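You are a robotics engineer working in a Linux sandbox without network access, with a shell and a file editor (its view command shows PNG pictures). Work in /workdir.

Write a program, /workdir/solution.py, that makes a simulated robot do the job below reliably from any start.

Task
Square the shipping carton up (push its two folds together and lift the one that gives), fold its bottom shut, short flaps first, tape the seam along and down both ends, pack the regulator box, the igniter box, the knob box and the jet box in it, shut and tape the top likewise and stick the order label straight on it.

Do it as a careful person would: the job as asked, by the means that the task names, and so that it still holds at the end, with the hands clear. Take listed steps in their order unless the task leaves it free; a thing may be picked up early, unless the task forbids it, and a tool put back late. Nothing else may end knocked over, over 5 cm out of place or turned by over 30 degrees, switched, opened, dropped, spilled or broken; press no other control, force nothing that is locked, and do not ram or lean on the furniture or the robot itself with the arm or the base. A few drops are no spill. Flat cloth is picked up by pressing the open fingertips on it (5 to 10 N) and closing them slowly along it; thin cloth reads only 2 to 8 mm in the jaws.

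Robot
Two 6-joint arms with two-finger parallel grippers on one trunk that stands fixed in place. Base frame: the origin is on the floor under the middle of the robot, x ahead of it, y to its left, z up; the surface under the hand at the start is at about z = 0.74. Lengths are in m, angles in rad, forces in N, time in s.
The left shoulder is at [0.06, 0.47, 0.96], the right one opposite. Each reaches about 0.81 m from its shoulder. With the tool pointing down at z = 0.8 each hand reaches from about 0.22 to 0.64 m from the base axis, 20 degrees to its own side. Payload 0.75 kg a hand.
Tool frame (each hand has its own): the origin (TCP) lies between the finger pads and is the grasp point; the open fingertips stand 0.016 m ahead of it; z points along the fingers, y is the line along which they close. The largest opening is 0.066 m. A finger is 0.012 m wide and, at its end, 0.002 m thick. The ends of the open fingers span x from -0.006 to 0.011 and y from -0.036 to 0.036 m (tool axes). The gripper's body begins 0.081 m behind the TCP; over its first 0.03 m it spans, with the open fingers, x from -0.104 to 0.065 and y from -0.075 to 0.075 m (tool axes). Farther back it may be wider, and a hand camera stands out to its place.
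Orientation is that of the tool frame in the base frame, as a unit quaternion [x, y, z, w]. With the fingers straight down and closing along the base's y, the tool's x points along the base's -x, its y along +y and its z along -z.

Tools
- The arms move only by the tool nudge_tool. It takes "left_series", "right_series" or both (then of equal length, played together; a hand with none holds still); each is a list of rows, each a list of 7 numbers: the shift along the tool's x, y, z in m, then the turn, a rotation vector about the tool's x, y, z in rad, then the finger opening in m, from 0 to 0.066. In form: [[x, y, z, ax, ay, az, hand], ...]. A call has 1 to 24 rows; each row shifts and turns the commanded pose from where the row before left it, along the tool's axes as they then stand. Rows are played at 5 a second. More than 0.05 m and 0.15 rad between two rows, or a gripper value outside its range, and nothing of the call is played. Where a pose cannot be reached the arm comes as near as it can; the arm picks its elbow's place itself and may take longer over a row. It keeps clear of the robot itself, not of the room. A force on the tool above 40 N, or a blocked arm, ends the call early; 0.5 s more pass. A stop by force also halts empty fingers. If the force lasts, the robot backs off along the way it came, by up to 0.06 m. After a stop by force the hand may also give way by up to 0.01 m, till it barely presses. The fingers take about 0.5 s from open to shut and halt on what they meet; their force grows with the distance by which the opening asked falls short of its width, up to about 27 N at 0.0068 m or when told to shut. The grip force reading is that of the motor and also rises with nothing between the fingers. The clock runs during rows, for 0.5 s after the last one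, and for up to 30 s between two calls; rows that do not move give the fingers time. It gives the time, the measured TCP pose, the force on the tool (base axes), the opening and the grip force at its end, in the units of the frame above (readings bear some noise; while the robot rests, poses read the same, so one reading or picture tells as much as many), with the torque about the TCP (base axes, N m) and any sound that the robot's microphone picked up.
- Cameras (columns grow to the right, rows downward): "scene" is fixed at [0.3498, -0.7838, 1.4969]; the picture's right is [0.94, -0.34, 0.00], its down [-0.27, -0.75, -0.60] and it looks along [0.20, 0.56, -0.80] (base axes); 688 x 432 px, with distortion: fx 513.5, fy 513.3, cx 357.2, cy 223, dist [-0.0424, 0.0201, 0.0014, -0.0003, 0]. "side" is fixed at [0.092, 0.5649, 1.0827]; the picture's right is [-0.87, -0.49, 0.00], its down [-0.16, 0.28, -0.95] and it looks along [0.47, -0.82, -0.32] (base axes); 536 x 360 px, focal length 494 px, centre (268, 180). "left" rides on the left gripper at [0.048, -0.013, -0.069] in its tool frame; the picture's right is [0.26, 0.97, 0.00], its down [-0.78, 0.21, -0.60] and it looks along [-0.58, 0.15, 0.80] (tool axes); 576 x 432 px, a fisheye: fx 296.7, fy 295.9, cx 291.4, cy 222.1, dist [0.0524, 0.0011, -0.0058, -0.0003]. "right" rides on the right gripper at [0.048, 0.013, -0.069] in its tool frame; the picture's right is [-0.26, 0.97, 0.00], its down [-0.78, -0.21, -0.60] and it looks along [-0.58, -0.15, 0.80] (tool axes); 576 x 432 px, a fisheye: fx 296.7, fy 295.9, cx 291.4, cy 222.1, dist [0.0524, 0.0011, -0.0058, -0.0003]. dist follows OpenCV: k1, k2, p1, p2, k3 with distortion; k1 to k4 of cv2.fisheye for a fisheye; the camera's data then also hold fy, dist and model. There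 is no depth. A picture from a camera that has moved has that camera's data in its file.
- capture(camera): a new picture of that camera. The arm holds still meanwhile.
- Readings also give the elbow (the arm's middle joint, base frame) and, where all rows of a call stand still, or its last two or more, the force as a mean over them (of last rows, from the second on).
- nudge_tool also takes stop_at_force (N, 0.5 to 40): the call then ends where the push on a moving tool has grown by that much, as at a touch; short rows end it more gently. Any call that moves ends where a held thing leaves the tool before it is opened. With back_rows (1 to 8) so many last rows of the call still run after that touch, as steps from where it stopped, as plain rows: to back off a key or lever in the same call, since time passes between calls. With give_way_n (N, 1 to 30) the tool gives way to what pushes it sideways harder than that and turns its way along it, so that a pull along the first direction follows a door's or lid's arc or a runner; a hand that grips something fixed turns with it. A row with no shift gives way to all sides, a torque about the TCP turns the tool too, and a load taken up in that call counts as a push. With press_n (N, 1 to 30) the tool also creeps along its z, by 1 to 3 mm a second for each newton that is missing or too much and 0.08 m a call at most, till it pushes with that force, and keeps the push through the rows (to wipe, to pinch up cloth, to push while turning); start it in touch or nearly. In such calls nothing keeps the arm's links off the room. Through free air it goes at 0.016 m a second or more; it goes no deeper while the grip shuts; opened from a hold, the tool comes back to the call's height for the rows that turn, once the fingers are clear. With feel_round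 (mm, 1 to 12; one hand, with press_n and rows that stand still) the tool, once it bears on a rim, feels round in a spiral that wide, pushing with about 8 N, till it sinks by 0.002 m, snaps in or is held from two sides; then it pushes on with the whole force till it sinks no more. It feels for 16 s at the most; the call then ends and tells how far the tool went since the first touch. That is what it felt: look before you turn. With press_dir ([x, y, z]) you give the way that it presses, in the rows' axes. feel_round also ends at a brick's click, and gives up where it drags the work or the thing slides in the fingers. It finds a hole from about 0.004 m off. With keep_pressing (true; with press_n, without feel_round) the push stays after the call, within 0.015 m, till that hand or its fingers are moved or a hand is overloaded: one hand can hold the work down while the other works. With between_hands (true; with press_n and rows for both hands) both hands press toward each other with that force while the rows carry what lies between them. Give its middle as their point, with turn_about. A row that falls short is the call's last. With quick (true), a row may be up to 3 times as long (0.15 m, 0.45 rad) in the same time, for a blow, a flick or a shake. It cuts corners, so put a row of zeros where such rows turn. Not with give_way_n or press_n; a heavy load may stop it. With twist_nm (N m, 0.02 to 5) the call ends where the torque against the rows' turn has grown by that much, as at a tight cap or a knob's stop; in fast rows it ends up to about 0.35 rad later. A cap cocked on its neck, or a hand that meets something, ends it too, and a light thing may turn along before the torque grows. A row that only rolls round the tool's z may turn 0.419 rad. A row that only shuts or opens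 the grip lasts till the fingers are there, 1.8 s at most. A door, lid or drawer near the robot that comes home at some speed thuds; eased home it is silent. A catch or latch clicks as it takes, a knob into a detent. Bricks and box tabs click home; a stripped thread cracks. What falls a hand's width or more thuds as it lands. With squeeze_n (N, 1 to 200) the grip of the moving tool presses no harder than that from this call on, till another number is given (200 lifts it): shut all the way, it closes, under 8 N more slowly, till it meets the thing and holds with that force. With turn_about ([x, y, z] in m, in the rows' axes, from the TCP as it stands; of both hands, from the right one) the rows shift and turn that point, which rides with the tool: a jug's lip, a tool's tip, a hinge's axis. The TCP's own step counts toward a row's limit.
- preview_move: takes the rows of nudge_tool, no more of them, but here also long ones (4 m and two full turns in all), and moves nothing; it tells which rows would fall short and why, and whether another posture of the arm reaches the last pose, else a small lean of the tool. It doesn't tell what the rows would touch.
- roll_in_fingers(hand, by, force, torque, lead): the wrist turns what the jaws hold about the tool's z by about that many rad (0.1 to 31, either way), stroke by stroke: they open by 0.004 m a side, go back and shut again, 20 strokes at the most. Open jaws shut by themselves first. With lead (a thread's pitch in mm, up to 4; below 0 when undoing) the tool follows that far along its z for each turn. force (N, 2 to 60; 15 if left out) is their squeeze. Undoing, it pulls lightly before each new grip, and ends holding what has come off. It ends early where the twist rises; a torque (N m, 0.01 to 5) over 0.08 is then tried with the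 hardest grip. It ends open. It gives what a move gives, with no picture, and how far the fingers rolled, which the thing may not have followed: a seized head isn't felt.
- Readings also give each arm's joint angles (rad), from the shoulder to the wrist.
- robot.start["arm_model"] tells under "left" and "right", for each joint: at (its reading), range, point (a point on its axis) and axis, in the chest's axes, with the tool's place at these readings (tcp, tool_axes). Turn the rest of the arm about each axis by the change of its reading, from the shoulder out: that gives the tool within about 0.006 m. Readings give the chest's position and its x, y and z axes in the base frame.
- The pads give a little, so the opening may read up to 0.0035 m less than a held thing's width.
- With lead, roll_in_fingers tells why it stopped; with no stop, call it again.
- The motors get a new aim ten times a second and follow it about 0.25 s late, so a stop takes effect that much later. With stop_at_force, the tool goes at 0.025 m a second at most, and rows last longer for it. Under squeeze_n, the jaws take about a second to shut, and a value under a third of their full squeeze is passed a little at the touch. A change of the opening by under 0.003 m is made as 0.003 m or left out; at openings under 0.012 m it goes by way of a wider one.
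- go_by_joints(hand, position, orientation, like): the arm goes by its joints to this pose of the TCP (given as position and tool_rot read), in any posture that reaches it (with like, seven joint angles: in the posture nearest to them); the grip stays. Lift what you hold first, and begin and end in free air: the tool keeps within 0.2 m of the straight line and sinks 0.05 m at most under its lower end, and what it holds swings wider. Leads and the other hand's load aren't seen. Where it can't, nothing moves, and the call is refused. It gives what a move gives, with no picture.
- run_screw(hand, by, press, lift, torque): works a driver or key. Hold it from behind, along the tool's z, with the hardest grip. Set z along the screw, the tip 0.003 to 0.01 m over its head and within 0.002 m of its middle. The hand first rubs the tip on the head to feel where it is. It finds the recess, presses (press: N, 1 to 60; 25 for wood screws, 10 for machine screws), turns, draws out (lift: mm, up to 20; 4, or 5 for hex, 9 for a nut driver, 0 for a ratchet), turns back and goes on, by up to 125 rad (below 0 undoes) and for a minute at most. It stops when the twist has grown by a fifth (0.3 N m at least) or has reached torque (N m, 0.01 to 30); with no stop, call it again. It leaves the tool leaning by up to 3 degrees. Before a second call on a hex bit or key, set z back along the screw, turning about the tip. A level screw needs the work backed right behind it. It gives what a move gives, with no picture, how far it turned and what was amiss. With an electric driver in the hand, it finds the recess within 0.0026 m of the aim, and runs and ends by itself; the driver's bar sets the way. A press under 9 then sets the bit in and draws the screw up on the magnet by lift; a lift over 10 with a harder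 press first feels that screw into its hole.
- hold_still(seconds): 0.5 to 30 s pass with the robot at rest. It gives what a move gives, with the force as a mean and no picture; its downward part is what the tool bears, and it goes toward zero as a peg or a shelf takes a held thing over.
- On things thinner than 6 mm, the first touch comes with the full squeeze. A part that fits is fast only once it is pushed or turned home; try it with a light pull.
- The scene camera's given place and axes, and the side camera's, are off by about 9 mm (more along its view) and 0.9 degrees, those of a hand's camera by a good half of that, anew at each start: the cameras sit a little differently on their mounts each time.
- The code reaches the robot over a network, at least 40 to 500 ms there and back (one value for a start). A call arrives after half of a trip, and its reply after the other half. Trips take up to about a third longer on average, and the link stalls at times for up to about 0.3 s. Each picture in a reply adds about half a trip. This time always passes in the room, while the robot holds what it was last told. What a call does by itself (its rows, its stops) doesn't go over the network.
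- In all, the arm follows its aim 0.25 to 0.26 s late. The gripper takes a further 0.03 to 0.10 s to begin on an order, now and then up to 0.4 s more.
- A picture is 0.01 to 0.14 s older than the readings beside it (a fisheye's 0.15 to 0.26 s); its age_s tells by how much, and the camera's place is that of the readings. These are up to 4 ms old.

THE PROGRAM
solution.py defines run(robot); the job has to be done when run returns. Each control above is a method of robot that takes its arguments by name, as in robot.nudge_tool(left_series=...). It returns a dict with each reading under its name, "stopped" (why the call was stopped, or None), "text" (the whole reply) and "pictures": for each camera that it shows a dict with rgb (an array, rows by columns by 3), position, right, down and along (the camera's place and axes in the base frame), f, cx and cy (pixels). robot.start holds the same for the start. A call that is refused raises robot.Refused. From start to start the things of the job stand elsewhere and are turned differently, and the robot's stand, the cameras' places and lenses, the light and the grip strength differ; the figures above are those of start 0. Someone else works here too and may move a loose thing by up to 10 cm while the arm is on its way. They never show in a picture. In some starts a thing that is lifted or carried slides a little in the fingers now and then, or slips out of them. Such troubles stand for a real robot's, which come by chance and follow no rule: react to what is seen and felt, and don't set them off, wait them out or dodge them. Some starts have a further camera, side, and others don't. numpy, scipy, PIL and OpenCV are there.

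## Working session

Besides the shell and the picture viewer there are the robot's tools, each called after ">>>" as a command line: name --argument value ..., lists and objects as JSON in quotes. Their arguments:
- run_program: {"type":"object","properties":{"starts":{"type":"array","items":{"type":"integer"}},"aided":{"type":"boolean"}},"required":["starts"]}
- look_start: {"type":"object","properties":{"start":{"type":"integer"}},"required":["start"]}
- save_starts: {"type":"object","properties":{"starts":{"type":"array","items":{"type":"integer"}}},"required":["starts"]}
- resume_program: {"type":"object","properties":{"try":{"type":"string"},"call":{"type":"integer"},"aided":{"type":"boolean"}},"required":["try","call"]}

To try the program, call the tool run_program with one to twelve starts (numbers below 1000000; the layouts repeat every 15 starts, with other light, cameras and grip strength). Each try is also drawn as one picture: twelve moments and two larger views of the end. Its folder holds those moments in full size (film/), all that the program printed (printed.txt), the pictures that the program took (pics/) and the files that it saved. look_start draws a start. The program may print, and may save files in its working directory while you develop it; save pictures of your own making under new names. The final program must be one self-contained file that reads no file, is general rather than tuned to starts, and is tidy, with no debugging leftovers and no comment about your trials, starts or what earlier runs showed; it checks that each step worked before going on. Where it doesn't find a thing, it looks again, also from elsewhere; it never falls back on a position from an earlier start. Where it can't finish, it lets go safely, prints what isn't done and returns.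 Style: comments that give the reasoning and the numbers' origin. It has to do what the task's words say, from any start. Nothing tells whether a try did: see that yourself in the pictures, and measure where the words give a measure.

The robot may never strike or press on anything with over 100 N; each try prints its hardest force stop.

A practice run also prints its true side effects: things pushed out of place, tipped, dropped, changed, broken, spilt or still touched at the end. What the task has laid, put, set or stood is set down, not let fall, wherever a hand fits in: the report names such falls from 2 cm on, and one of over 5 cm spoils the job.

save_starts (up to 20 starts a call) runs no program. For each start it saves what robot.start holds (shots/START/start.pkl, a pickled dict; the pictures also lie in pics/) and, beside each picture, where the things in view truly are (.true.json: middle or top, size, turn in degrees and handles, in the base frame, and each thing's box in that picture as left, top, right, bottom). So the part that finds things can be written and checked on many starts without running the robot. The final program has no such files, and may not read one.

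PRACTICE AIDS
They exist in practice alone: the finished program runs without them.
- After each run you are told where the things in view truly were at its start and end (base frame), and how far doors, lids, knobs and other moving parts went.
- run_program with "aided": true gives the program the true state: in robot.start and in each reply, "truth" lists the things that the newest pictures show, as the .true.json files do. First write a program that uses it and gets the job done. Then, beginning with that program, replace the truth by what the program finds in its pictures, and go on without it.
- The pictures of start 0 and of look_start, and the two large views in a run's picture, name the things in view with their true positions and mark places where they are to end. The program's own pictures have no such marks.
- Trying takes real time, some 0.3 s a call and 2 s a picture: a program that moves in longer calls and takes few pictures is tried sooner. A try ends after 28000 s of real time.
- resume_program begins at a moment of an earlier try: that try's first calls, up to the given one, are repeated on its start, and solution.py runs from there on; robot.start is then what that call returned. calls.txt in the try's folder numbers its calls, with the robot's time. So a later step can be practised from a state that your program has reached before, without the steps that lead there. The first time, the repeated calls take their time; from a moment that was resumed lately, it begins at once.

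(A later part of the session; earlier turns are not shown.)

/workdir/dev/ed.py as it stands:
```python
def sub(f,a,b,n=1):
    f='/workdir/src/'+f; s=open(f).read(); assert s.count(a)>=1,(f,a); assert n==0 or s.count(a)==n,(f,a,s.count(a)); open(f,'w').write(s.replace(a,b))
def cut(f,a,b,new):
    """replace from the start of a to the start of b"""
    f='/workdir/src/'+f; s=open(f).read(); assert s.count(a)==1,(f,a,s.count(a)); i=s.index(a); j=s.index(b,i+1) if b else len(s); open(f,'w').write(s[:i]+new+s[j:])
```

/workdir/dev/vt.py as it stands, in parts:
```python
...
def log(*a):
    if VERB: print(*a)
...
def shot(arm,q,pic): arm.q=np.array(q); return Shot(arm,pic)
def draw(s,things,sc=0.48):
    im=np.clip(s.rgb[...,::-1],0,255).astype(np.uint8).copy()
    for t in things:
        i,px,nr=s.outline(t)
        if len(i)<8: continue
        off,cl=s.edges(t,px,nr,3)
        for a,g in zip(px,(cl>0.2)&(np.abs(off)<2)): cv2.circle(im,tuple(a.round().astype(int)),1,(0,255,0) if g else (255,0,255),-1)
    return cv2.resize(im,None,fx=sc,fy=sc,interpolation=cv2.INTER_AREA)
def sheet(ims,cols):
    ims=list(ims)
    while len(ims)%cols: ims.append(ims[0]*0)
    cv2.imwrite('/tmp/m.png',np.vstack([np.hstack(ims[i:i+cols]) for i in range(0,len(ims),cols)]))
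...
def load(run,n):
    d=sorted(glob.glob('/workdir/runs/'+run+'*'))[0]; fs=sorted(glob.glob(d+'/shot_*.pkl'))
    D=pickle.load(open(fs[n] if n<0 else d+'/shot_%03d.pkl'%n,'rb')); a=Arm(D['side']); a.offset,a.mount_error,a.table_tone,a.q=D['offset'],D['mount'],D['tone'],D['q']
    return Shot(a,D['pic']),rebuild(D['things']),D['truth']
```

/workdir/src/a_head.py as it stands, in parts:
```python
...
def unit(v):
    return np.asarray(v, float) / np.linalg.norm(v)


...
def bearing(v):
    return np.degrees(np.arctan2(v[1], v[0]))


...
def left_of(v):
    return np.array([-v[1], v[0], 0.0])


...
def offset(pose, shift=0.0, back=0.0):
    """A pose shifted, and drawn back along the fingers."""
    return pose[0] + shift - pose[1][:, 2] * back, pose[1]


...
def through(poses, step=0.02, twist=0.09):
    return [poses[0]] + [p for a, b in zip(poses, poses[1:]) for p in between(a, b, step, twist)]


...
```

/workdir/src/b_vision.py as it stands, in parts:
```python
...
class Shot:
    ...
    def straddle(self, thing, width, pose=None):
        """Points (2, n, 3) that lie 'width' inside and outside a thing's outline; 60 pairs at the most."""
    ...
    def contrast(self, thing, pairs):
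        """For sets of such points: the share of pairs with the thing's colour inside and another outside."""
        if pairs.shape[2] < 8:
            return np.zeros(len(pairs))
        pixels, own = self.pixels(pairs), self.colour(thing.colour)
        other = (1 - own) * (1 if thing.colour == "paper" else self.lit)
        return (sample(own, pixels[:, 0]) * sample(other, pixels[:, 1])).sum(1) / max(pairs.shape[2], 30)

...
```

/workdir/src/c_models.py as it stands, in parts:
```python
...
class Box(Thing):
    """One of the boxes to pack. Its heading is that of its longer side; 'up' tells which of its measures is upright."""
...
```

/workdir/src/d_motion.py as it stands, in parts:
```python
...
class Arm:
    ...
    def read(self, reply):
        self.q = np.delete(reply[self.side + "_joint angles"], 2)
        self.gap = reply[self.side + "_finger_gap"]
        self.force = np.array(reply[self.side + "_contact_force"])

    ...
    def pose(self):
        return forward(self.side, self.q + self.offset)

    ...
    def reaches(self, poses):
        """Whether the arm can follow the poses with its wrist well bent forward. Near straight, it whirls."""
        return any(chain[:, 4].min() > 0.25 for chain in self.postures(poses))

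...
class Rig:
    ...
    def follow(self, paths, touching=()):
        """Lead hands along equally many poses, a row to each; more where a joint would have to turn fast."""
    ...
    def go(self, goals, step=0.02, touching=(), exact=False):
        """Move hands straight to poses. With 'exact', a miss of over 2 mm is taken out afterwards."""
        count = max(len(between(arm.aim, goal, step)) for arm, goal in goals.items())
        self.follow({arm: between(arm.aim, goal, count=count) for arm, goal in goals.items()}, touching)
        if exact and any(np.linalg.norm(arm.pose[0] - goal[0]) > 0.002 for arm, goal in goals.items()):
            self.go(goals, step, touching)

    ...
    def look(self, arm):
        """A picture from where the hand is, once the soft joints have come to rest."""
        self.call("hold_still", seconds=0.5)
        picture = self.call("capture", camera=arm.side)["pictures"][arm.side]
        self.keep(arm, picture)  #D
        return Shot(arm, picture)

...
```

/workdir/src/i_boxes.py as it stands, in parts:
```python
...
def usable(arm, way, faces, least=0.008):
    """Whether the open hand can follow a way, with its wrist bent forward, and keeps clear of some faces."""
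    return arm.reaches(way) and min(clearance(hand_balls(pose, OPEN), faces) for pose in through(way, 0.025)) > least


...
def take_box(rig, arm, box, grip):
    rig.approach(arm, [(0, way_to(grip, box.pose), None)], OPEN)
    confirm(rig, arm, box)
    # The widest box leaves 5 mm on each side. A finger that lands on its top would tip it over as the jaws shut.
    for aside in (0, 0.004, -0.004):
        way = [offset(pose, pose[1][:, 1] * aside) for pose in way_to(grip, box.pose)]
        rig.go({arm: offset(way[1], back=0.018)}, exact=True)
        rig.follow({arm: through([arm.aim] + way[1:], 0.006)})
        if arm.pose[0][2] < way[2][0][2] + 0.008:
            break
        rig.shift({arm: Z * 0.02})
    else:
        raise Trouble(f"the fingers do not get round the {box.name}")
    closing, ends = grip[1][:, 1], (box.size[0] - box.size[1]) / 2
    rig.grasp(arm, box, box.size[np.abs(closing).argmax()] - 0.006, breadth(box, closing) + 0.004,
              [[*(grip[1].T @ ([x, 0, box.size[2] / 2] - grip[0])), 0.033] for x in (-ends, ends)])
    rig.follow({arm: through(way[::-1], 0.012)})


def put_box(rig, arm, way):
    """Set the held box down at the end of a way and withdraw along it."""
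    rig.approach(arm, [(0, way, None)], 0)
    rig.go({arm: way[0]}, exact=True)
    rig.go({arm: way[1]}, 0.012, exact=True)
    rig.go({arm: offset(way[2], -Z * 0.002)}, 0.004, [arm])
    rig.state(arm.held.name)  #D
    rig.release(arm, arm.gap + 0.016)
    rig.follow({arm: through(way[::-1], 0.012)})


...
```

```bash
cd /workdir; cat src/b_vision.py src/e_survey.py
```

```text
# ------------------------------------------------------------------ vision
# Only the hand cameras are used: they can be put wherever the view is good.
# Each thing is a model of known size whose outline is fitted to colour edges.

def soft(x):
    return 1 / (1 + np.exp(-np.clip(x, -30, 30)))


def tones(rgb):
    """Log ratios R/G and G/B, which shade leaves alone, and the log brightness."""
    c = np.log(rgb + 4)
    return np.stack([c[..., 0] - c[..., 1], c[..., 1] - c[..., 2], c.max(-1)], -1)


def sample(image, pixels):
    """Interpolated values at any array of pixel places; zero outside the picture."""
    flat = pixels.reshape(-1, 2).astype(np.float32)
    sheet = np.resize(flat, (len(flat) // 1000 + 1, 1000, 2))
    values = cv2.remap(image, sheet, None, cv2.INTER_LINEAR).reshape(-1, *image.shape[2:])
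    return values[:len(flat)].reshape(*pixels.shape[:-1], *image.shape[2:])


def grid(xs, ys, z):
    return np.stack(np.broadcast_arrays(np.asarray(xs)[:, None], np.asarray(ys)[None, :], z), -1)


# Colours as log ratios (R/G, G/B) less those of the table top, which takes out the
# light and the camera's cast, each with the distance it may stray off that hue.
COLOURS = {"card": (0.18, 0.16, 0.07), "tape": (0.37, 0.70, 0.13), "paper": (-0.05, -0.18, 0.07),
           "blue": (-0.22, -0.50, 0.12), "red": (0.65, 0.07, 0.13), "green": (-0.36, 0.09, 0.12),
           "yellow": (0.12, 0.58, 0.10)}


class Shot:
    """A picture from a hand's fisheye camera, with the joint angles it was taken at."""

    def __init__(self, arm, picture):
        self.arm, self.q = arm, arm.q.copy()
        self.focal = np.array([picture["f"], picture["fy"]])
        self.centre = np.array([picture["cx"], picture["cy"]])
        self.dist = picture["dist"]
        U, _, V = np.linalg.svd(np.column_stack([picture[k] for k in ("right", "down", "along")]))
        p, R = forward(arm.side, self.q)
        self.mount = R.T @ (picture["position"] - p), R.T @ U @ V
        self.slack = np.zeros(3)
        self.rgb = cv2.GaussianBlur(picture["rgb"].astype(np.float32), (0, 0), 0.8)
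        tone = tones(cv2.GaussianBlur(self.rgb, (0, 0), 0.8))
        self.tone = tone - self.table_tone(tone).astype(np.float32)
        # The robot is nearly black: less than 0.4 of the table's brightness.
        self.lit = soft((self.tone[..., 2] + 0.9) / 0.08)
        self.maps = {}

    def table_tone(self, tone):
        """Tone of the table top, the brightest yellowish surface in the working area."""
        seen = sample(tone, self.pixels(grid(np.arange(0.31, 0.62, 0.005), np.arange(-0.6, 0.25, 0.005), TABLE)))
        seen = seen[seen[..., 2] > 3.5]
        known = self.arm.table_tone
        if known is not None:
            seen = seen[np.linalg.norm(seen[:, :2] - known[:2], axis=1) < 0.1]
            if len(seen) < 300:
                return np.append(known[:2], np.percentile(tone[..., 2], 95))
        if not len(seen):
            raise Trouble("the table is not in view")
        green = seen[:, 2] - np.maximum(seen[:, 0], 0)
        found = np.median(seen[green >= np.percentile(green, 85 if known is None else 50)], axis=0)
        if known is None:
            self.arm.table_tone = found
        return found

    def camera(self):
        """True place and axes of the camera, by the arm's calibration."""
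        p, R = forward(self.arm.side, self.q + self.arm.offset)
        error = self.arm.mount_error
        return p + R @ (self.mount[0] + error[3:]), rot(self.slack) @ R @ rot(error[:3]) @ self.mount[1]

    def bent(self, angle):
        k, a = self.dist, np.minimum(angle**2, 2.2)
        return angle * (1 + a * (k[0] + a * (k[1] + a * (k[2] + a * k[3]))))

    def pixels(self, points):
        p, R = self.camera()
        v = (points - p) @ R
        r = np.hypot(v[..., 0], v[..., 1]) + 1e-12
        return v[..., :2] * (self.bent(np.arctan2(r, v[..., 2])) / r)[..., None] * self.focal + self.centre

    def rays(self, pixels):
        m = (pixels - self.centre) / self.focal
        r = np.linalg.norm(m, axis=-1, keepdims=True) + 1e-12
        angles = np.linspace(0, 1.6, 200)
        a = np.interp(r, self.bent(angles), angles)
        return np.concatenate([m / r * np.sin(a), np.cos(a)], -1) @ self.camera()[1].T

    def colour(self, name):
        """For each pixel, how surely (0 to 1) it has this colour."""
        if name not in self.maps:
            a, b, bright = np.moveaxis(self.tone, -1, 0)
            if name == "table":
                like = soft((0.07 - np.hypot(a, b)) / 0.012) * soft((bright + 0.7) / 0.08)
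            else:
                ca, cb, stray = COLOURS[name]
                size = np.hypot(ca, cb)
                along, off = (a * ca + b * cb) / size**2, np.abs(a * cb - b * ca) / size
                floor = {"paper": -0.45, "tape": -1.8}.get(name, -1.3)
                like = (soft((along - 0.5) / 0.1) * soft((stray * (1 + 0.5 * np.maximum(along, 0)) - off) / 0.015)
                        * soft((bright - floor) / 0.08))
            self.maps[name] = like.astype(np.float32)
        return self.maps[name]

    def share(self, name, points):
        """Of those points that the robot does not hide: the share with this colour, and their count."""
        pixels = self.pixels(points)
        seen = sample(self.lit, pixels) > 0.5
        return (sample(self.colour(name), pixels)[seen] > 0.5).mean() if seen.any() else 0.0, seen.sum()

    def silhouette(self, rim):
        """The mask of all faces, given by the pixels along their edges."""
        mask = np.zeros(self.lit.shape, np.uint8)
        for face in np.round(np.clip(rim, -2000, 2000) * 8).astype(np.int32):
            cv2.fillPoly(mask, [face.reshape(-1, 2)], 255, shift=3)
        return cv2.morphologyEx(mask, cv2.MORPH_CLOSE, np.ones((9, 9)))   # The slots between flaps do not show.

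    def outline(self, thing, pose=None):
        """Which of a thing's edge points lie on its outline here, their pixels and outward normals."""
        rim = self.pixels(thing.rim(pose))
        mask = self.silhouette(rim)
        along = np.gradient(rim, axis=2)
        normal = (along / (np.linalg.norm(along, axis=-1, keepdims=True) + 1e-9))[..., ::-1] * [1, -1]
        ahead, behind = sample(mask, rim + 2 * normal) > 127, sample(mask, rim - 2 * normal) > 127
        good = (ahead != behind) & (rim > 4).all(-1) & (rim < np.array(mask.shape[::-1]) - 5).all(-1)
        good[:, :, [0, -1]] = False
        index, rim = np.flatnonzero(good), rim.reshape(-1, 2)
        index = index[np.unique(np.round(rim[index] / 4), axis=0, return_index=True)[1]]
        return index, rim[index], np.where(ahead[..., None], -normal, normal).reshape(-1, 2)[index]

    def straddle(self, thing, width, pose=None):
        """Points (2, n, 3) that lie 'width' inside and outside a thing's outline; 60 pairs at the most."""
        index, pixels, normals = self.outline(thing, pose)
        thin = slice(None, None, len(index) // 60 + 1)
        points = thing.rim(pose).reshape(-1, 3)[index[thin]]
        out = self.rays(pixels[thin] + normals[thin]) - self.rays(pixels[thin])
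        out *= width / np.linalg.norm(out, axis=1, keepdims=True)
        return np.array([points - out, points + out])

    def contrast(self, thing, pairs):
        """For sets of such points: the share of pairs with the thing's colour inside and another outside."""
        if pairs.shape[2] < 8:
            return np.zeros(len(pairs))
        pixels, own = self.pixels(pairs), self.colour(thing.colour)
        other = (1 - own) * (1 if thing.colour == "paper" else self.lit)
        return (sample(own, pixels[:, 0]) * sample(other, pixels[:, 1])).sum(1) / max(pairs.shape[2], 30)

    def edges(self, thing, pixels, normals, reach):
        """Along each normal: the offset in pixels at which the thing's colour ends, and how clearly."""
        steps, rows = np.arange(-reach - 5, reach + 6), np.arange(len(pixels))
        line = pixels[:, None] + normals[:, None] * steps[:, None]
        own, rgb = sample(self.colour(thing.colour), line), sample(self.rgb, line)

        def mean(values, first, last):
            return np.mean([values[:, 5 + d:6 + d + 2 * reach] for d in range(first, last + 1)], axis=0)

        jump = mean(rgb, -3, -2) - mean(rgb, 2, 3)
        size = np.linalg.norm(jump, axis=-1)
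        score = mean(own, -4, -2) * (1 - mean(own, 2, 5)) * size / (size + 10) * (1 - 0.3 * (steps[5:-5] / reach)**2)
        if thing.colour != "paper":  # An edge against black is a finger, except on the black label feeder.
            score *= mean(sample(self.lit, line), 3, 5)
        best = score.argmax(1)
        profile = np.einsum("nkc,nc->nk", rgb[rows[:, None], best[:, None] + np.arange(1, 10)], jump[rows, best])
        slope = np.maximum(-np.diff(profile), 0)**3 + 1e-9
        return steps[5 + best] + slope @ (np.arange(8) - 3.5) / slope.sum(1), score[rows, best]


class Thing:
    """A model made of flat faces. Its pose is x, y, a heading in degrees and any further shape values."""

    def __init__(self, name, colour, shape, pose, z=TABLE, detail=12, swing=40, bulk=np.zeros((0, 4, 3)), heart=None):
        self.name, self.colour, self.shape, self.z, self.detail = name, colour, shape, z, detail
        self.pose, self.swing = np.array(pose, float), swing   # swing: how far a search tries other headings
        self.bulk, self.heart = bulk, heart   # parts of other colours; where its own is densest, if not in the middle

    @property
    def centre(self):
        return level(self.pose, self.z)

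    @property
    def axes(self):
        return turn(Z, self.pose[2])

    def altered(self, index, values):
        """A copy with some values of the pose changed."""
        other = copy.copy(self)
        other.pose = self.pose.copy()
        other.pose[index] = values
        return other

    def faces(self, pose=None):
        pose = self.pose if pose is None else pose
        return self.shape(*pose[3:]) @ turn(Z, pose[2]).T + level(pose, self.z)

    def solid(self):
        return np.concatenate([self.faces(), self.bulk @ self.axes.T + self.centre])

    def rim(self, pose=None):
        faces, s = self.faces(pose), np.linspace(0, 1, self.detail)[:, None]
        return faces[:, :, None] * (1 - s) + np.roll(faces, -1, 1)[:, :, None] * s


def seek(shots, thing, spot, heart, step):
    """Try poses that put a thing's heart within five steps of a spot, and keep the one with the best contrast."""
    radius = np.linalg.norm((thing.shape(*thing.pose[3:]) - heart)[..., :2], axis=-1).max()
    shifts = grid(np.arange(-5, 6) * step, np.arange(-5, 6) * step, 0).reshape(-1, 1, 1, 3)
    best = 0, thing.pose
    for course in thing.pose[2] + np.linspace(-1, 1, 2 * int(np.radians(thing.swing) * radius / step) + 3) * thing.swing:
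        pose = np.array([*(spot - turn(Z, course) @ heart)[:2], course, *thing.pose[3:]])
        score = sum(shot.contrast(thing, shot.straddle(thing, 0.8 * step, pose) + shifts) for shot in shots)
        if score.max() > best[0]:
            best = score.max(), pose + np.pad(shifts[score.argmax(), 0, 0, :2], (0, len(pose) - 2))
    thing.pose = best[1]


def align(shot, things):
    """Turn a camera whose arm is not yet calibrated (it may be 7 degrees off) onto the known things."""
    place, axes = shot.camera()
    tilts = np.radians(np.arange(-7, 7.1))
    turns = np.array(list(product(tilts, tilts, tilts[1::2]))) @ axes.T
    matrices = Rotation.from_rotvec(turns).as_matrix()[:, None]
    score = sum(shot.contrast(t, place + (shot.straddle(t, 0.016 * np.linalg.norm(t.centre - place)) - place) @ matrices)
                for t in things)
    if np.max(score) > 0.3:
        shot.slack[:] = turns[score.argmax()]
    return np.max(score) > 0.3


def adjust(pairs, unknowns, reaches=(8, 4, 3)):
    """Move the unknowns until each thing's outline lies on the edges in its shots.

    pairs: (shot, thing). unknowns: (array to change in place, its likely value, its spread).
    Returns for each pair the count of points that fit and the count that the robot does not hide."""
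    slots = [(array, i, np.broadcast_to(likely, array.shape)[i], np.broadcast_to(spread, array.shape)[i])
             for array, likely, spread in unknowns for i in range(len(array))]
    for reach in reaches:
        rows, misfit, tally = [np.eye(len(slots))], [[(a[i] - likely) / spread for a, i, likely, spread in slots]], []
        for shot, thing in pairs:
            index, pixels, normals = shot.outline(thing)
            if len(index) < 8:
                tally.append((0, 0))
                continue
            offset, clear = shot.edges(thing, pixels, normals, reach)
            fits = (clear > 0.2) & (np.abs(offset) < 2)
            tally.append((fits.sum(), (fits | (sample(shot.lit, pixels - 3 * normals) > 0.5)).sum()))
            # Errors of neighbouring points go together, so each counts as good to 3 pixels only.
            weight = np.sqrt(clear * (clear > 0.2) / (1 + (3 * offset / reach)**2)) / 3
            slopes = np.zeros((len(index), len(slots)))
            for j, (array, i, _, spread) in enumerate(slots):
                if any(array is a for a in (thing.pose, shot.slack, shot.arm.offset, shot.arm.mount_error)):
                    array[i] += 1e-3 * spread
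                    slopes[:, j] = ((shot.pixels(thing.rim().reshape(-1, 3)[index]) - pixels) * normals).sum(1) / 1e-3
                    array[i] -= 1e-3 * spread
            rows.append(slopes * weight[:, None])
            misfit.append(-offset * weight)
        change = np.linalg.lstsq(np.vstack(rows), -np.concatenate(misfit), rcond=None)[0]
        for (array, i, _, spread), d in zip(slots, change):
            array[i] += d * spread
    return np.array(tally)


def loose(thing):
    """A thing's pose as an unknown for adjust(), hardly tied to its present value."""
    return thing.pose, thing.pose.copy(), [0.03, 0.03, 15, 4, 6, 6, 6, 6][:len(thing.pose)]


def refine(shots, thing, reaches=(8, 4, 3)):
    """Fit a thing's pose. Returns the share of its visible outline that fits, and how many points do."""
    fits, shown = adjust([(shot, thing) for shot in shots], [loose(thing)], reaches).sum(0)
    return fits / max(shown, 1), fits


def find(shots, thing, zone):
    """Look for a thing anywhere in a zone (x from, to, y from, to): where its colour is densest,
    the outline is tried. Returns what refine() gives for the best place."""
    faces = thing.shape(*thing.pose[3:])
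    low, high = faces.min((0, 1)), faces.max((0, 1))
    size, heart, start = (high - low)[:2].min(), (low + high) / 2 if thing.heart is None else thing.heart, thing.pose.copy()
    points = grid(np.arange(*zone[:2], 0.005), np.arange(*zone[2:], 0.005), thing.z + heart[2])
    votes = sum(sample(shot.colour(thing.colour), shot.pixels(points)) for shot in shots)
    votes = cv2.GaussianBlur(votes, (0, 0), 0.35 * size / 0.005, borderType=cv2.BORDER_CONSTANT)
    best = (0, 0), start
    for _ in range(3):
        peak = points.reshape(-1, 3)[votes.argmax()]
        if votes.max() < 0.08 or best[0][0] > 0.7:
            break
        votes[np.linalg.norm(points - peak, axis=-1) < 0.6 * size] = 0
        thing.pose, step = start.copy(), np.clip(size / 16, 0.004, 0.012)
        seek(shots, thing, peak, heart, step)
        best = max(best, (refine(shots, thing, (12, 8, 4, 3) if step > 0.006 else (6, 4, 3)), thing.pose.copy()), key=lambda b: b[0][0] * b[0][1])
    thing.pose = best[1]
    return best[0]


def calibrate(shots, things, slack):
    """Fit the arms' joint offsets, their cameras' mounts and the things' poses to all shots at once.

    The spreads are the robot's stated errors. Each shot may turn by 'slack' (rad) on its own account."""
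    arms = list(dict.fromkeys(shot.arm for shot in shots))
    unknowns = ([(arm.offset, 0, np.radians([0.7, 0.5, 0.5, 2.5, 2.5, 2.5])) for arm in arms]
                + [(arm.mount_error, 0, [0.008] * 3 + [0.0035] * 3) for arm in arms]
                + [(shot.slack, 0, slack) for shot in shots if slack] + [loose(thing) for thing in things])
    return adjust(list(product(shots, things)), unknowns, (10, 6) if slack > 0.005 else (5, 3)).reshape(len(shots), -1, 2)


# ------------------------------------------------------- finding the things

# Places of the camera, what it looks at and the hand's roll. They cover the table and
# differ much in the wrist's three angles, whose offsets could not be told apart otherwise.
VIEWS = {"right": [((0.36, -0.30, 1.18), (0.46, -0.24), -70), ((0.44, -0.50, 1.15), (0.53, -0.55), 0),
                   ((0.50, -0.60, 1.06), (0.47, -0.40), -110), ((0.28, -0.55, 1.04), (0.50, -0.42), 40),
                   ((0.48, -0.34, 1.10), (0.45, -0.26), 110), ((0.36, -0.10, 1.08), (0.45, -0.25), 160),
                   ((0.38, -0.12, 1.08), (0.45, 0.04), 0)],
         "left": [((0.36, 0.20, 1.16), (0.47, 0.13), 40), ((0.50, 0.34, 1.06), (0.46, 0.12), 100),
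                  ((0.28, 0.32, 1.04), (0.47, 0.13), -30), ((0.48, 0.20, 1.10), (0.45, 0.10), -110),
                  ((0.34, 0.04, 1.08), (0.45, 0.12), -160), ((0.35, 0.04, 1.10), (0.45, -0.16), 20),
                  ((0.48, 0.12, 1.05), (0.45, -0.10), 70)]}
BOX_ZONE = (0.24, 0.72, -0.2, 0.45)


def wanted():
    """The things of the job, each with the zone to search."""
    label = Thing("label", "paper", label_shape, [0, 0, 0], LABEL_Z, bulk=FEEDER)
    gun = Thing("tape gun", "red", lambda: GUN_RED, [0, 0, 15], TABLE + GUN_HALF, swing=90, bulk=GUN_BULK, heart=HUB)
    return [(flat_carton(), (0.25, 0.8, -0.6, 0.1)), *[(Box(name), BOX_ZONE) for name in BOXES],
            (label, (0.42, 0.78, -0.08, 0.42)), (gun, (0.3, 0.8, -0.85, -0.3))]


def convincing(fit):
    """Labels on the boxes and shadows spoil up to a third of a true outline."""
    return fit[0] > 0.6 and fit[1] > 25


def survey(rig):
    """Look over the table with both hands, find the things and calibrate the arms on them."""
    shots, missing = [], wanted()
    rig.rest(rig.left)
    for shift in (np.zeros(3), np.array([0.04, 0.06, 0.04]), np.array([0, -0.08, 0.04])):
        for arm in (rig.right, rig.left):
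            for eye, target, roll in VIEWS[arm.side]:
                shot, known = rig.view(arm, eye + shift, level(target + shift[:2], TABLE), roll), list(rig.things.values())
                if known and align(shot, known):
                    shots.append(shot)
                    calibrate(shots, known, 0.01)
                for entry in list(missing):
                    if convincing(find([shot], *entry)):
                        rig.things[entry[0].name] = entry[0]
                        missing.remove(entry)
                if rig.things and not known:
                    shots.append(shot)
            rig.rest(arm)
        if not rig.things:
            continue
        for thing in rig.things.values():   # A first sighting may have shown only part of it.
            locate(shots, thing)
        for slack in (0.01, 0.003, 0.001):
            calibrate(shots, list(rig.things.values()), slack)
        for shot in shots:
            shot.slack[:] = 0
        tally = calibrate(shots, list(rig.things.values()), 0)
        log("survey", [np.degrees(a.offset).round(1) for a in rig.arms], (tally[..., 0].sum(1) / np.maximum(tally[..., 1].sum(1), 1)).round(1), tally.sum(0).tolist())  #D
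        # What fits badly in most shots was mistaken, or has been moved meanwhile.
        for thing, (fits, shown) in zip(list(rig.things.values()), tally.sum(0)):
            if fits < 0.5 * shown:
                missing += [entry for entry in wanted() if entry[0].name == rig.things.pop(thing.name, thing).name]
        for entry in list(missing):
            if convincing(find(shots[-14:], *entry)):
                rig.things[entry[0].name] = entry[0]
                missing.remove(entry)
        if not missing:
            rig.front, rig.edge = table_edges(shots)
            log('edges', rig.front, rig.edge)  #D
            # Racks on the neighbouring bench stand 0.124 high, from 0.07 beyond the edge.
            racks = cuboid((0.3, rig.edge + 0.07, TABLE), (0.7, rig.edge + 0.3, TABLE + 0.124))
            rig.fixed = np.array([ROOM[0], find_board(shots), *racks])
            return
    raise Trouble("not found: " + ", ".join(entry[0].name for entry in missing))


def poll(shots, colour, points):
    """For each point: in what share of the shots that show it, it has a colour."""
    pixels = [shot.pixels(points) for shot in shots]
    return (sum(sample(shot.colour(colour), p) for shot, p in zip(shots, pixels))
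            / (sum(sample(shot.lit, p) for shot, p in zip(shots, pixels)) + 0.1))


def table_edges(shots):
    """Where the table's colour ends toward the robot and toward the neighbouring bench."""
    def end(points):
        return points[0, np.cumsum(np.percentile(poll(shots, "table", points), 80, axis=0) - 0.4).argmax()]
    return (end(grid(np.arange(0.34, 0.18, -0.004), np.arange(-0.5, 0.22, 0.01), TABLE).swapaxes(0, 1))[0],
            end(grid(np.arange(0.32, 0.7, 0.01), np.arange(0.2, 0.55, 0.004), TABLE))[1])


def find_board(shots):
    """The instruction board's foot is the line on the table with paper behind it and none before it."""
    places = np.array(list(product(np.arange(0.62, 0.86, 0.008), np.arange(-0.4, -0.1, 0.02), range(-24, 25, 3))))
    ahead = np.array([heading(course) for course in places[:, 2]])[:, None] * 0.008
    foot = np.array([np.linspace(*board(*place)[:2], 15) for place in places])
    contrast = (poll(shots, "paper", foot + ahead) - poll(shots, "paper", foot - ahead)).mean(1)
    log("board", places[contrast.argmax()], contrast.max())  #D
    return board(*places[contrast.argmax()]) if contrast.max() > 0.3 else ROOM[1]


def merit(fit):
    """By how many the outline's points that fit outnumber the others; 0 if that does not convince."""
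    return fit[1] * (2 - 1 / fit[0]) if convincing(fit) else 0


def locate(shots, thing):
    """Bring a thing's pose up to date; it may have been moved by 10 cm. Returns the merit of the fit."""
    start = thing.pose.copy()
    best = refine(shots, thing, (12, 8, 4, 3)), thing.pose.copy()
    if best[0][0] < 0.8:
        thing.pose = start.copy()
        x, y = start[:2] + thing.faces().mean((0, 1))[:2] - thing.centre[:2]
        fit = find(shots, thing, (x - 0.16, x + 0.16, y - 0.16, y + 0.16))
        best = max(best, (fit, thing.pose), key=lambda b: b[0][0] * b[0][1])
    thing.pose = best[1] if convincing(best[0]) else start
    log("   locate", thing.name, np.round(best[0], 2), thing.pose, "moved", (thing.pose - start)[:3] * [1000, 1000, 1])  #D
    return merit(best[0])


def confirm(rig, arm, thing):
    """A last look from just above a thing, before it is touched. It takes out what the arm's calibration leaves.
    From this near, glare may hide half of an outline; the other half does if the thing has not moved."""
    planned, shots = thing.pose.copy(), [rig.look(arm)]
    limit = 0.02 if locate(shots, thing) else 0.006 * (np.array(refine(shots, thing)) > (0.4, 18)).all()
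    if np.linalg.norm(thing.pose[:2] - planned[:2]) >= limit:
        raise Trouble(f"the {thing.name} is not where it was")
    thing.pose[2] = planned[2] + wrap(thing.pose[2] - planned[2], getattr(thing, "symmetry", 360))


def sight(rig, arm, thing):
    """Look at a thing from above, and from other sides if it is not seen from there."""
    middle, shots = thing.faces().mean((0, 1)), []
    for back, aside, height, roll in ((0.07, 0, 0.3, 0), (0.05, 0.1, 0.36, 90), (0.1, -0.12, 0.34, -90), (0, 0, 0.4, 170)):
        toward = unit(level(SHOULDER[arm.side] - middle))
        shots.append(rig.view(arm, middle + toward * back + left_of(toward) * aside + Z * height, middle, roll))
        if locate(shots[-1:], thing) or len(shots) > 1 and locate(shots, thing):
            return shots[-1]
    raise Trouble(f"the {thing.name} is not to be seen")


def refit_long_flaps(shots, carton):
    """A long flap may have been bent farther than a fit can follow, so other angles are tried for each."""
    for index in (4, 6):
        options = [carton] + [carton.altered(index, angle) for angle in range(-60, 61, 15)]
        merits = [merit(refine(shots, option, (6, 3))) * (1.1 if option is carton else 1) for option in options]
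        carton = options[np.argmax(merits)]
    return carton


def examine(rig, *guesses):
    """Look at the opened carton from both sides, and again from elsewhere if need be.
    Of some guesses at its state, the one that fits best is taken as the carton. Returns it and the shots."""
    middle = guesses[0].faces().mean((0, 1))
    for back, aside, height in ((0.1, 0.24, 0.27), (0.16, 0.2, 0.33), (0.02, 0.28, 0.3)):
        shots = [rig.view(arm, middle + [-back, aside * arm.sign, height], middle) for arm in rig.arms]
        scores = [locate(shots, guess) for guess in guesses]
        log("   scores", np.round(scores))  #D
        if max(scores):
            carton = guesses[np.argmax(scores)]
            rig.things["carton"] = refit_long_flaps(shots, carton) if isinstance(carton, Carton) else carton
            log("   flaps", rig.things["carton"].pose[3:].round())  #D
            rig.state("truth")  #D
            return rig.things["carton"], shots
    raise Trouble("the carton is not to be made out")
```

```bash
cd /workdir; cat > /tmp/p.py <<'EOF'
exec(open('/workdir/dev/ed.py').read())
f='src/i_boxes.py'
sub(f,'''    return arm.reaches(way) and min(''','''    return arm.reaches(through(way, 0.03)) and min(''')
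sub(f,'''    rig.follow({arm: through(way[::-1], 0.012)})


def put_box(rig, arm, way):''','''    rig.look(arm); log("INHAND", rig.count, box.name, "grasp"); pickle.dump((grip, box.name, box.size), open(f"grip_{rig.count:03d}.pkl", "wb")); rig.lastgrip = grip  #D
    rig.follow({arm: through(way[::-1], 0.012)})


def put_box(rig, arm, way):''')
sub(f,'''    rig.go({arm: way[1]}, 0.012, exact=True)
    rig.go({arm: offset(way[2]''','''    rig.look(arm); log("INHAND", rig.count, arm.held.name, "put"); pickle.dump((rig.lastgrip, arm.held.name, arm.held.size), open(f"grip_{rig.count:03d}.pkl", "wb"))  #D
    rig.go({arm: way[1]}, 0.012, exact=True)
    rig.go({arm: offset(way[2]''')
EOF
python3 /tmp/p.py; dev/cfg "('100',9)" 13 dev/all.py; for s in 2 6 10 3; do grep -a "SAVED 9 " runs/100_start$s/log.txt; RUN=100_start$s dev/lg "SAVED 9 "; done; cat dev/vt.py dev/ar.py dev/ss.py
```

```text
SAVED 9 clock 809.3
SAVED 9 100_start2 call 364
SAVED 9 clock 720.8
SAVED 9 100_start6 call 311
SAVED 9 clock 867.1
SAVED 9 100_start10 call 372
SAVED 9 clock 813.6
SAVED 9 100_start3 call 366
"""offline helpers"""
import sys,json,os,glob
for f in sorted(glob.glob('/workdir/src/[a-y]_*.py')): exec(compile(open(f).read(),f,'exec'))
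def log(*a):
    if VERB: print(*a)
VERB=False
def shot(arm,q,pic): arm.q=np.array(q); return Shot(arm,pic)
def draw(s,things,sc=0.48):
    im=np.clip(s.rgb[...,::-1],0,255).astype(np.uint8).copy()
    for t in things:
        i,px,nr=s.outline(t)
        if len(i)<8: continue
        off,cl=s.edges(t,px,nr,3)
        for a,g in zip(px,(cl>0.2)&(np.abs(off)<2)): cv2.circle(im,tuple(a.round().astype(int)),1,(0,255,0) if g else (255,0,255),-1)
    return cv2.resize(im,None,fx=sc,fy=sc,interpolation=cv2.INTER_AREA)
def sheet(ims,cols):
    ims=list(ims)
    while len(ims)%cols: ims.append(ims[0]*0)
    cv2.imwrite('/tmp/m.png',np.vstack([np.hstack(ims[i:i+cols]) for i in range(0,len(ims),cols)]))
def true_pose(T,t):
    k={'label':'order label','tape gun':'red tape gun'}.get(t.name,t.name); v=T[k]; yaw=v['yaw']+(90 if 'box' in k or 'label' in k else 0)
    return np.array([*v['centre'][:2],yaw])
def err(T,t):
    e=t.pose[:3]-true_pose(T,t); e[2]=wrap(e[2],90 if t.name=='knob box' else 180); return (e*[1000,1000,1]).round(1)
class Replay:
    """gives a run's stored shots in turn"""
    def __init__(s,run):
        s.files=sorted(glob.glob(f'/workdir/runs/{run}/shot_*.pkl')); s.things={}; s.left,s.right=s.arms=Arm('left'),Arm('right'); s.T={}; s.shots=[]
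    def rest(s,*a): pass
    def view(s,arm,*a):
        d=pickle.load(open(s.files.pop(0),'rb')); s.T.update(d['truth']); s.shots.append(shot(arm,d['q'],d['pic'])); return s.shots[-1]
def load(run,n):
    d=sorted(glob.glob('/workdir/runs/'+run+'*'))[0]; fs=sorted(glob.glob(d+'/shot_*.pkl'))
    D=pickle.load(open(fs[n] if n<0 else d+'/shot_%03d.pkl'%n,'rb')); a=Arm(D['side']); a.offset,a.mount_error,a.table_tone,a.q=D['offset'],D['mount'],D['tone'],D['q']
    return Shot(a,D['pic']),rebuild(D['things']),D['truth']
"""arrangement from a saved survey"""
exec(open('/workdir/dev/vt.py').read())
def rig_of(run,n=0):
    t,r,a=pickle.load(open(f'/workdir/runs/{run}/state_{n}.pkl','rb'))
    rig=Rig.__new__(Rig); rig.__dict__.update(r); rig.left,rig.right=rig.arms=Arm('left'),Arm('right')
    for x,d in zip(rig.arms,a): x.__dict__.update(d)
    rig.things=rebuild(t); rig.packed={}; return rig
"""ss.py RUN scale cols n n n : montage of stored shots"""
import sys,glob,pickle,cv2,numpy as np
d=glob.glob('/workdir/runs/'+sys.argv[1]+'*')[0]; sc=float(sys.argv[2]); cols=int(sys.argv[3]); fs=sorted(glob.glob(d+'/shot_*.pkl'))
ims=[cv2.resize(pickle.load(open(fs[int(n)] if int(n)<0 else d+'/shot_%03d.pkl'%int(n),'rb'))['pic']['rgb'][...,::-1].astype(np.uint8),None,fx=sc,fy=sc,interpolation=cv2.INTER_AREA) for n in sys.argv[4:]]
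while len(ims)%cols: ims.append(ims[0]*0)
cv2.imwrite('/tmp/m.png',np.vstack([np.hstack(ims[i:i+cols]) for i in range(0,len(ims),cols)]))Traceback (most recent call last):
  File "/tmp/p.py", line 3, in <module>
    sub(f,'''    return arm.reaches(way) and min(''','''    return arm.reaches(through(way, 0.03)) and min(''')
    ~~~^^^^^^^^^^^^^^^^^^^^^^^^^^^^^^^^^^^^^^^^^^^^^^^^^^^^^^^^^^^^^^^^^^^^^^^^^^^^^^^^^^^^^^^^^^^^^^^^^^^^^^^^
  File "<string>", line 2, in sub
FileNotFoundError: [Errno 2] No such file or directory: '/workdir/src/src/i_boxes.py'
```

```bash
cd /workdir; cat dev/ed.py; sed -i "s#f='src/i_boxes.py'#f='i_boxes.py'#" /tmp/p.py; python3 /tmp/p.py; dev/cfg "('100',9)" 13 dev/all.py
```

```text
def sub(f,a,b,n=1):
    f='/workdir/src/'+f; s=open(f).read(); assert s.count(a)>=1,(f,a); assert n==0 or s.count(a)==n,(f,a,s.count(a)); open(f,'w').write(s.replace(a,b))
def cut(f,a,b,new):
    """replace from the start of a to the start of b"""
    f='/workdir/src/'+f; s=open(f).read(); assert s.count(a)==1,(f,a,s.count(a)); i=s.index(a); j=s.index(b,i+1) if b else len(s); open(f,'w').write(s[:i]+new+s[j:])
```

>>> resume_program --try "100_start2" --call 364 --aided true

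```text
start 2: the program ran to its end; ended at 1043 s after 122 calls; force stops 1, the hardest at 42 N; side effects: none; picture: runs/101_start2/film.png
truly, at the start (base frame, m): regulator box middle [0.328, 0.07, 0.759], turned 77.0 degrees; shipping carton inside top [0.409, -0.184, 0.828], turned -90.0 degrees; igniter box middle [0.388, 0.163, 0.755], turned 3.0 degrees; knob box middle [0.499, -0.021, 0.759], turned -141.0 degrees; jet box middle [0.477, 0.196, 0.753], turned -156.0 degrees; order label middle [0.574, 0.092, 0.815], turned -90.0 degrees; shipping carton left bottom flap middle [0.364, -0.148, 0.749], turned to 0.0 degrees (shut 90.0, open 0.0); shipping carton front bottom flap middle [0.36, -0.184, 0.742], turned to 0.0 degrees (shut 90.0, open 0.0); shipping carton left wall middle [0.454, -0.148, 0.749], turned to 2.0 degrees (shut 90.0, open 0.0); shipping carton back bottom flap middle [0.36, -0.353, 0.752], turned to 0.0 degrees (shut 90.0, open 0.0); shipping carton back wall middle [0.454, -0.353, 0.752], turned to 178.0 degrees (shut 90.0, open 0.0); shipping carton right bottom flap middle [0.364, -0.389, 0.745], turned to -0.0 degrees (shut 90.0, open 0.0); shipping carton left top flap middle [0.544, -0.148, 0.749], turned to 0.0 degrees (shut 90.0, open 0.0); shipping carton front top flap middle [0.548, -0.184, 0.742], turned to 0.0 degrees (shut 90.0, open 0.0); shipping carton right wall middle [0.454, -0.389, 0.745], turned to 2.0 degrees (shut 90.0, open 0.0); shipping carton back top flap middle [0.548, -0.353, 0.752], turned to 0.0 degrees (shut 90.0, open 0.0)
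truly, at the end (base frame, m): shipping carton middle [0.458, 0.017, 0.792], turned -40.0 degrees; regulator box middle [0.46, -0.094, 0.766], turned -130.0 degrees; shipping carton inside top [0.402, -0.05, 0.748], turned -40.0 degrees; igniter box middle [0.411, -0.042, 0.783], turned -130.0 degrees; knob box middle [0.328, 0.013, 0.773], turned -130.0 degrees; jet box middle [0.362, -0.014, 0.771], turned -40.0 degrees; order label middle [0.574, 0.092, 0.815], turned -90.0 degrees; rack post middle [0.489, 0.443, 0.806], turned -90.0 degrees; rack post middle [0.489, 0.393, 0.806], turned -90.0 degrees; brass thumb nut middle [0.36, 0.443, 0.761], turned -90.0 degrees; brass thumb nut middle [0.416, 0.443, 0.761], turned -90.0 degrees; brass thumb nut middle [0.304, 0.443, 0.761], turned -90.0 degrees; short burner tube middle [0.39, 0.514, 0.749], turned -89.0 degrees
truly, parts that move: shipping carton left bottom flap turns from 90 (shut) to 0 (open) degrees: 0 at the start, 0 to 167.3 on the way, 89.7 at the end; shipping carton front bottom flap turns from 90 (shut) to 0 (open) degrees: 0 at the start, -2.5 to 90.3 on the way, 90 at the end; shipping carton left wall turns from 90 (shut) to 0 (open) degrees: 2 at the start, 2 to 135 on the way, 87.7 at the end; shipping carton back bottom flap turns from 90 (shut) to 0 (open) degrees: 0 at the start, -1.3 to 90.3 on the way, 90 at the end; shipping carton back wall turns from 90 (shut) to 0 (open) degrees: 178 at the start, 45 to 178 on the way, 92.3 at the end; shipping carton right bottom flap turns from 90 (shut) to 0 (open) degrees: -0 at the start, -0 to 161.3 on the way, 89.7 at the end; shipping carton left top flap turns from 90 (shut) to 0 (open) degrees: 0 at the start, -3 to 0.2 on the way, -1.5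 at the end; shipping carton front top flap turns from 90 (shut) to 0 (open) degrees: 0 at the start, -53 to 1.4 on the way, -25.2 at the end
```

>>> resume_program --try "100_start6" --call 311 --aided true

```text
start 6: the program ran to its end; ended at 1013 s after 156 calls; force stops 0; side effects: none; picture: runs/102_start6/film.png
truly, at the start (base frame, m): shipping carton middle [0.428, -0.135, 0.742], turned -68.0 degrees; regulator box middle [0.438, 0.262, 0.759], turned -101.0 degrees; shipping carton inside top [0.387, -0.152, 0.828], turned -68.0 degrees; igniter box middle [0.347, 0.1, 0.755], turned 65.0 degrees; knob box middle [0.448, 0.065, 0.759], turned -110.0 degrees; jet box middle [0.336, 0.271, 0.753], turned -14.0 degrees; order label middle [0.603, 0.1, 0.815], turned -96.0 degrees; shipping carton left bottom flap middle [0.331, -0.137, 0.749], turned to 0.0 degrees (shut 90.0, open 0.0); shipping carton front bottom flap middle [0.341, -0.171, 0.742], turned to 0.0 degrees (shut 90.0, open 0.0); shipping carton left wall middle [0.415, -0.103, 0.749], turned to 2.0 degrees (shut 90.0, open 0.0); label feeder middle [0.629, 0.097, 0.777], turned -96.0 degrees; shipping carton left top flap middle [0.498, -0.069, 0.749], turned to 0.0 degrees (shut 90.0, open 0.0); shipping carton front top flap middle [0.515, -0.1, 0.742], turned to 0.0 degrees (shut 90.0, open 0.0); rack post middle [0.489, 0.443, 0.806], turned -90.0 degrees; shipping carton back bottom flap middle [0.405, -0.328, 0.752], turned to 0.0 degrees (shut 90.0, open 0.0); shipping carton back wall middle [0.492, -0.293, 0.752], turned to 178.0 degrees (shut 90.0, open 0.0)
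truly, at the end (base frame, m): shipping carton middle [0.444, 0.034, 0.792], turned -40.0 degrees; regulator box middle [0.442, -0.075, 0.766], turned 50.0 degrees; shipping carton inside top [0.388, -0.033, 0.748], turned -40.0 degrees; igniter box middle [0.444, -0.072, 0.8], turned 51.0 degrees; knob box middle [0.38, -0.025, 0.765], turned -40.0 degrees; jet box middle [0.383, -0.027, 0.796], turned 140.0 degrees; order label middle [0.603, 0.1, 0.815], turned -96.0 degrees; rack post middle [0.489, 0.493, 0.806], turned -90.0 degrees; rack post middle [0.489, 0.443, 0.806], turned -90.0 degrees
truly, parts that move: shipping carton left bottom flap turns from 90 (shut) to 0 (open) degrees: 0 at the start, 0 to 153.7 on the way, 89.7 at the end; shipping carton front bottom flap turns from 90 (shut) to 0 (open) degrees: 0 at the start, -2.7 to 90.3 on the way, 89.9 at the end; shipping carton left wall turns from 90 (shut) to 0 (open) degrees: 2 at the start, 2 to 135 on the way, 87.7 at the end; shipping carton left top flap turns from 90 (shut) to 0 (open) degrees: 0 at the start, 0 to 0 on the way, -0 at the end; shipping carton front top flap turns from 90 (shut) to 0 (open) degrees: 0 at the start, -54.9 to 1.3 on the way, -25.9 at the end; shipping carton back bottom flap turns from 90 (shut) to 0 (open) degrees: 0 at the start, -1.5 to 90.3 on the way, 90 at the end; shipping carton back wall turns from 90 (shut) to 0 (open) degrees: 178 at the start, 45 to 178 on the way, 92.3 at the end; shipping carton back top flap turns from 90 (shut) to 0 (open) degrees: 0 at the start, -56 to 4.2 on the way, -26.6 at the end
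Mishap in 'pack the igniter box': stopped in row 8 (left hand): the held thing left the tool; the commanded pose is now the measured one
again: pack the igniter box
```

```bash
cd /workdir; for r in 101_start2 102_start6; do grep -a INHAND runs/$r/log.txt | tr '\n' ';'; echo; done; python3 dev/ss.py 101_start2 0.5 4 $(grep -a INHAND runs/101_start2/log.txt | awk '{print $2}')
```

```text
INHAND 54 regulator box grasp;INHAND 55 regulator box put;INHAND 60 igniter box grasp;INHAND 61 igniter box put;INHAND 66 knob box grasp;INHAND 67 knob box put;INHAND 72 jet box grasp;INHAND 73 jet box put;
INHAND 48 regulator box grasp;INHAND 49 regulator box put;INHAND 54 igniter box grasp;INHAND 61 igniter box grasp;INHAND 62 igniter box put;INHAND 67 knob box grasp;INHAND 68 knob box put;INHAND 73 jet box grasp;INHAND 74 jet box put;
```

View /tmp/m.png

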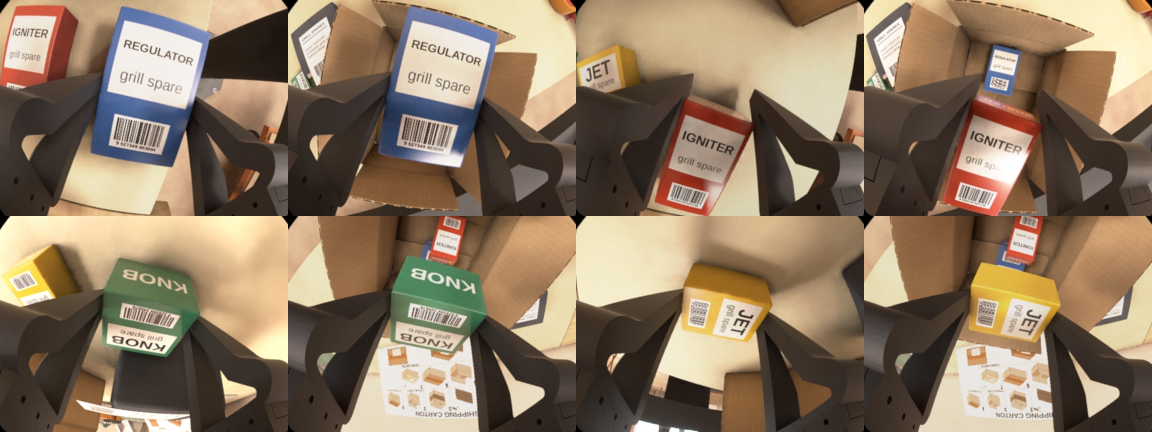

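```bash
cd /workdir; cat > dev/ih.py <<'EOF'
exec(open('/workdir/dev/vt.py').read())
def slide_of(shot, pose, box, grip):
    axes = pose[1] @ grip[1].T
    middle, along = pose[0] - axes @ grip[0], unit(left_of(pose[1][:, 1]))
    box = copy.copy(box); box.z = middle[2]
    slides = np.arange(-0.048, 0.049, 0.002)
    scores = [shot.contrast(box, shot.straddle(box, 0.002, np.array([*(middle + along * s)[:2], bearing(axes[:, 0])]))[None])[0] for s in slides]
    box.pose=np.array([*(middle + along * slides[np.argmax(scores)])[:2], bearing(axes[:, 0])])
    return slides[np.argmax(scores)], np.array(scores), box, middle, along
ims=[]
for run in sys.argv[1:]:
    for f in sorted(glob.glob(f'/workdir/runs/{run}/grip_*.pkl')):
        n=int(f[-7:-4]); grip,name,size=pickle.load(open(f,'rb')); s,th,T=load(run,n)
        box=Box(name); t0=time.time()
        sl,sc,b,m,al=slide_of(s,s.arm.pose,box,grip)
        tr=(np.array(T[name]['centre'])-m-Z*size[2]/2) if name in T else np.zeros(3)*np.nan
        print(run,n,name,round(sl*1000),'true',round(tr@al*1000,1),round(tr[2]*1000,1),'best',sc.max().round(2),'at0',sc[24].round(2),'far',sc[np.abs(np.arange(49)-sc.argmax())>3].max().round(2),round(time.time()-t0,2))
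        ims.append(draw(s,[b],0.4))
sheet(ims,6)
EOF
python3 dev/ih.py 101_start2 102_start6
```

```text
101_start2 54 regulator box 0 true -2.2 0.1 best 0.68 at0 0.68 far 0.33 0.05
101_start2 55 regulator box 0 true 2.8 1.7 best 0.48 at0 0.48 far 0.42 0.04
101_start2 60 igniter box 24 true -55.5 0.3 best 0.22 at0 0.01 far 0.13 0.04
101_start2 61 igniter box 22 true -51.4 -0.4 best 0.25 at0 0.05 far 0.18 0.04
101_start2 66 knob box -4 true 0.9 2.0 best 0.82 at0 0.34 far 0.32 0.04
101_start2 67 knob box -2 true -4.5 -0.9 best 0.45 at0 0.31 far 0.21 0.04
101_start2 72 jet box 2 true 5.9 -0.9 best 0.42 at0 0.35 far 0.24 0.04
101_start2 73 jet box 6 true 0.9 -1.4 best 0.41 at0 0.22 far 0.15 0.04
102_start6 48 regulator box 2 true -2.4 -1.7 best 0.62 at0 0.61 far 0.52 0.04
102_start6 49 regulator box 0 true 0.9 -0.8 best 0.34 at0 0.34 far 0.21 0.04
102_start6 54 igniter box 4 true 0.3 -1.9 best 0.56 at0 0.24 far 0.21 0.04
102_start6 61 igniter box 2 true -0.8 -1.5 best 0.65 at0 0.58 far 0.19 0.04
102_start6 62 igniter box 2 true 1.8 -0.4 best 0.53 at0 0.46 far 0.36 0.04
102_start6 67 knob box 0 true 2.5 2.1 best 0.49 at0 0.49 far 0.19 0.04
102_start6 68 knob box 0 true 0.5 2.1 best 0.61 at0 0.61 far 0.22 0.04
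102_start6 73 jet box 2 true 5.2 0.4 best 0.53 at0 0.47 far 0.22 0.04
102_start6 74 jet box 2 true 2.0 1.7 best 0.47 at0 0.43 far 0.21 0.04
```

```bash
cd /workdir; sed -i 's/np.arange(-0.048, 0.049, 0.002)/np.arange(-0.06, 0.061, 0.002)/; s/sc\[24\]/sc[30]/; s/np.arange(49)/np.arange(61)/; s/shot.straddle(box, 0.002/shot.straddle(box, 0.003/' dev/ih.py; python3 dev/ih.py 101_start2 102_start6
```

```text
101_start2 54 regulator box 0 true -2.2 0.1 best 0.7 at0 0.7 far 0.37 0.06
101_start2 55 regulator box 0 true 2.8 1.7 best 0.52 at0 0.52 far 0.47 0.05
101_start2 60 igniter box 24 true -55.5 0.3 best 0.28 at0 0.01 far 0.24 0.05
101_start2 61 igniter box 22 true -51.4 -0.4 best 0.27 at0 0.05 far 0.18 0.05
101_start2 66 knob box -4 true 0.9 2.0 best 0.85 at0 0.63 far 0.41 0.05
101_start2 67 knob box 0 true -4.5 -0.9 best 0.53 at0 0.53 far 0.23 0.05
101_start2 72 jet box 4 true 5.9 -0.9 best 0.56 at0 0.47 far 0.33 0.05
101_start2 73 jet box 4 true 0.9 -1.4 best 0.48 at0 0.25 far 0.2 0.05
102_start6 48 regulator box 0 true -2.4 -1.7 best 0.79 at0 0.79 far 0.58 0.05
102_start6 49 regulator box 48 true 0.9 -0.8 best 0.5 at0 0.48 far 0.48 0.05
102_start6 54 igniter box 4 true 0.3 -1.9 best 0.6 at0 0.47 far 0.22 0.05
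102_start6 61 igniter box 2 true -0.8 -1.5 best 0.66 at0 0.62 far 0.28 0.05
102_start6 62 igniter box 4 true 1.8 -0.4 best 0.52 at0 0.45 far 0.4 0.05
102_start6 67 knob box 2 true 2.5 2.1 best 0.59 at0 0.51 far 0.31 0.05
102_start6 68 knob box 0 true 0.5 2.1 best 0.62 at0 0.62 far 0.36 0.05
102_start6 73 jet box 2 true 5.2 0.4 best 0.53 at0 0.5 far 0.25 0.05
102_start6 74 jet box 2 true 2.0 1.7 best 0.44 at0 0.39 far 0.27 0.05
```

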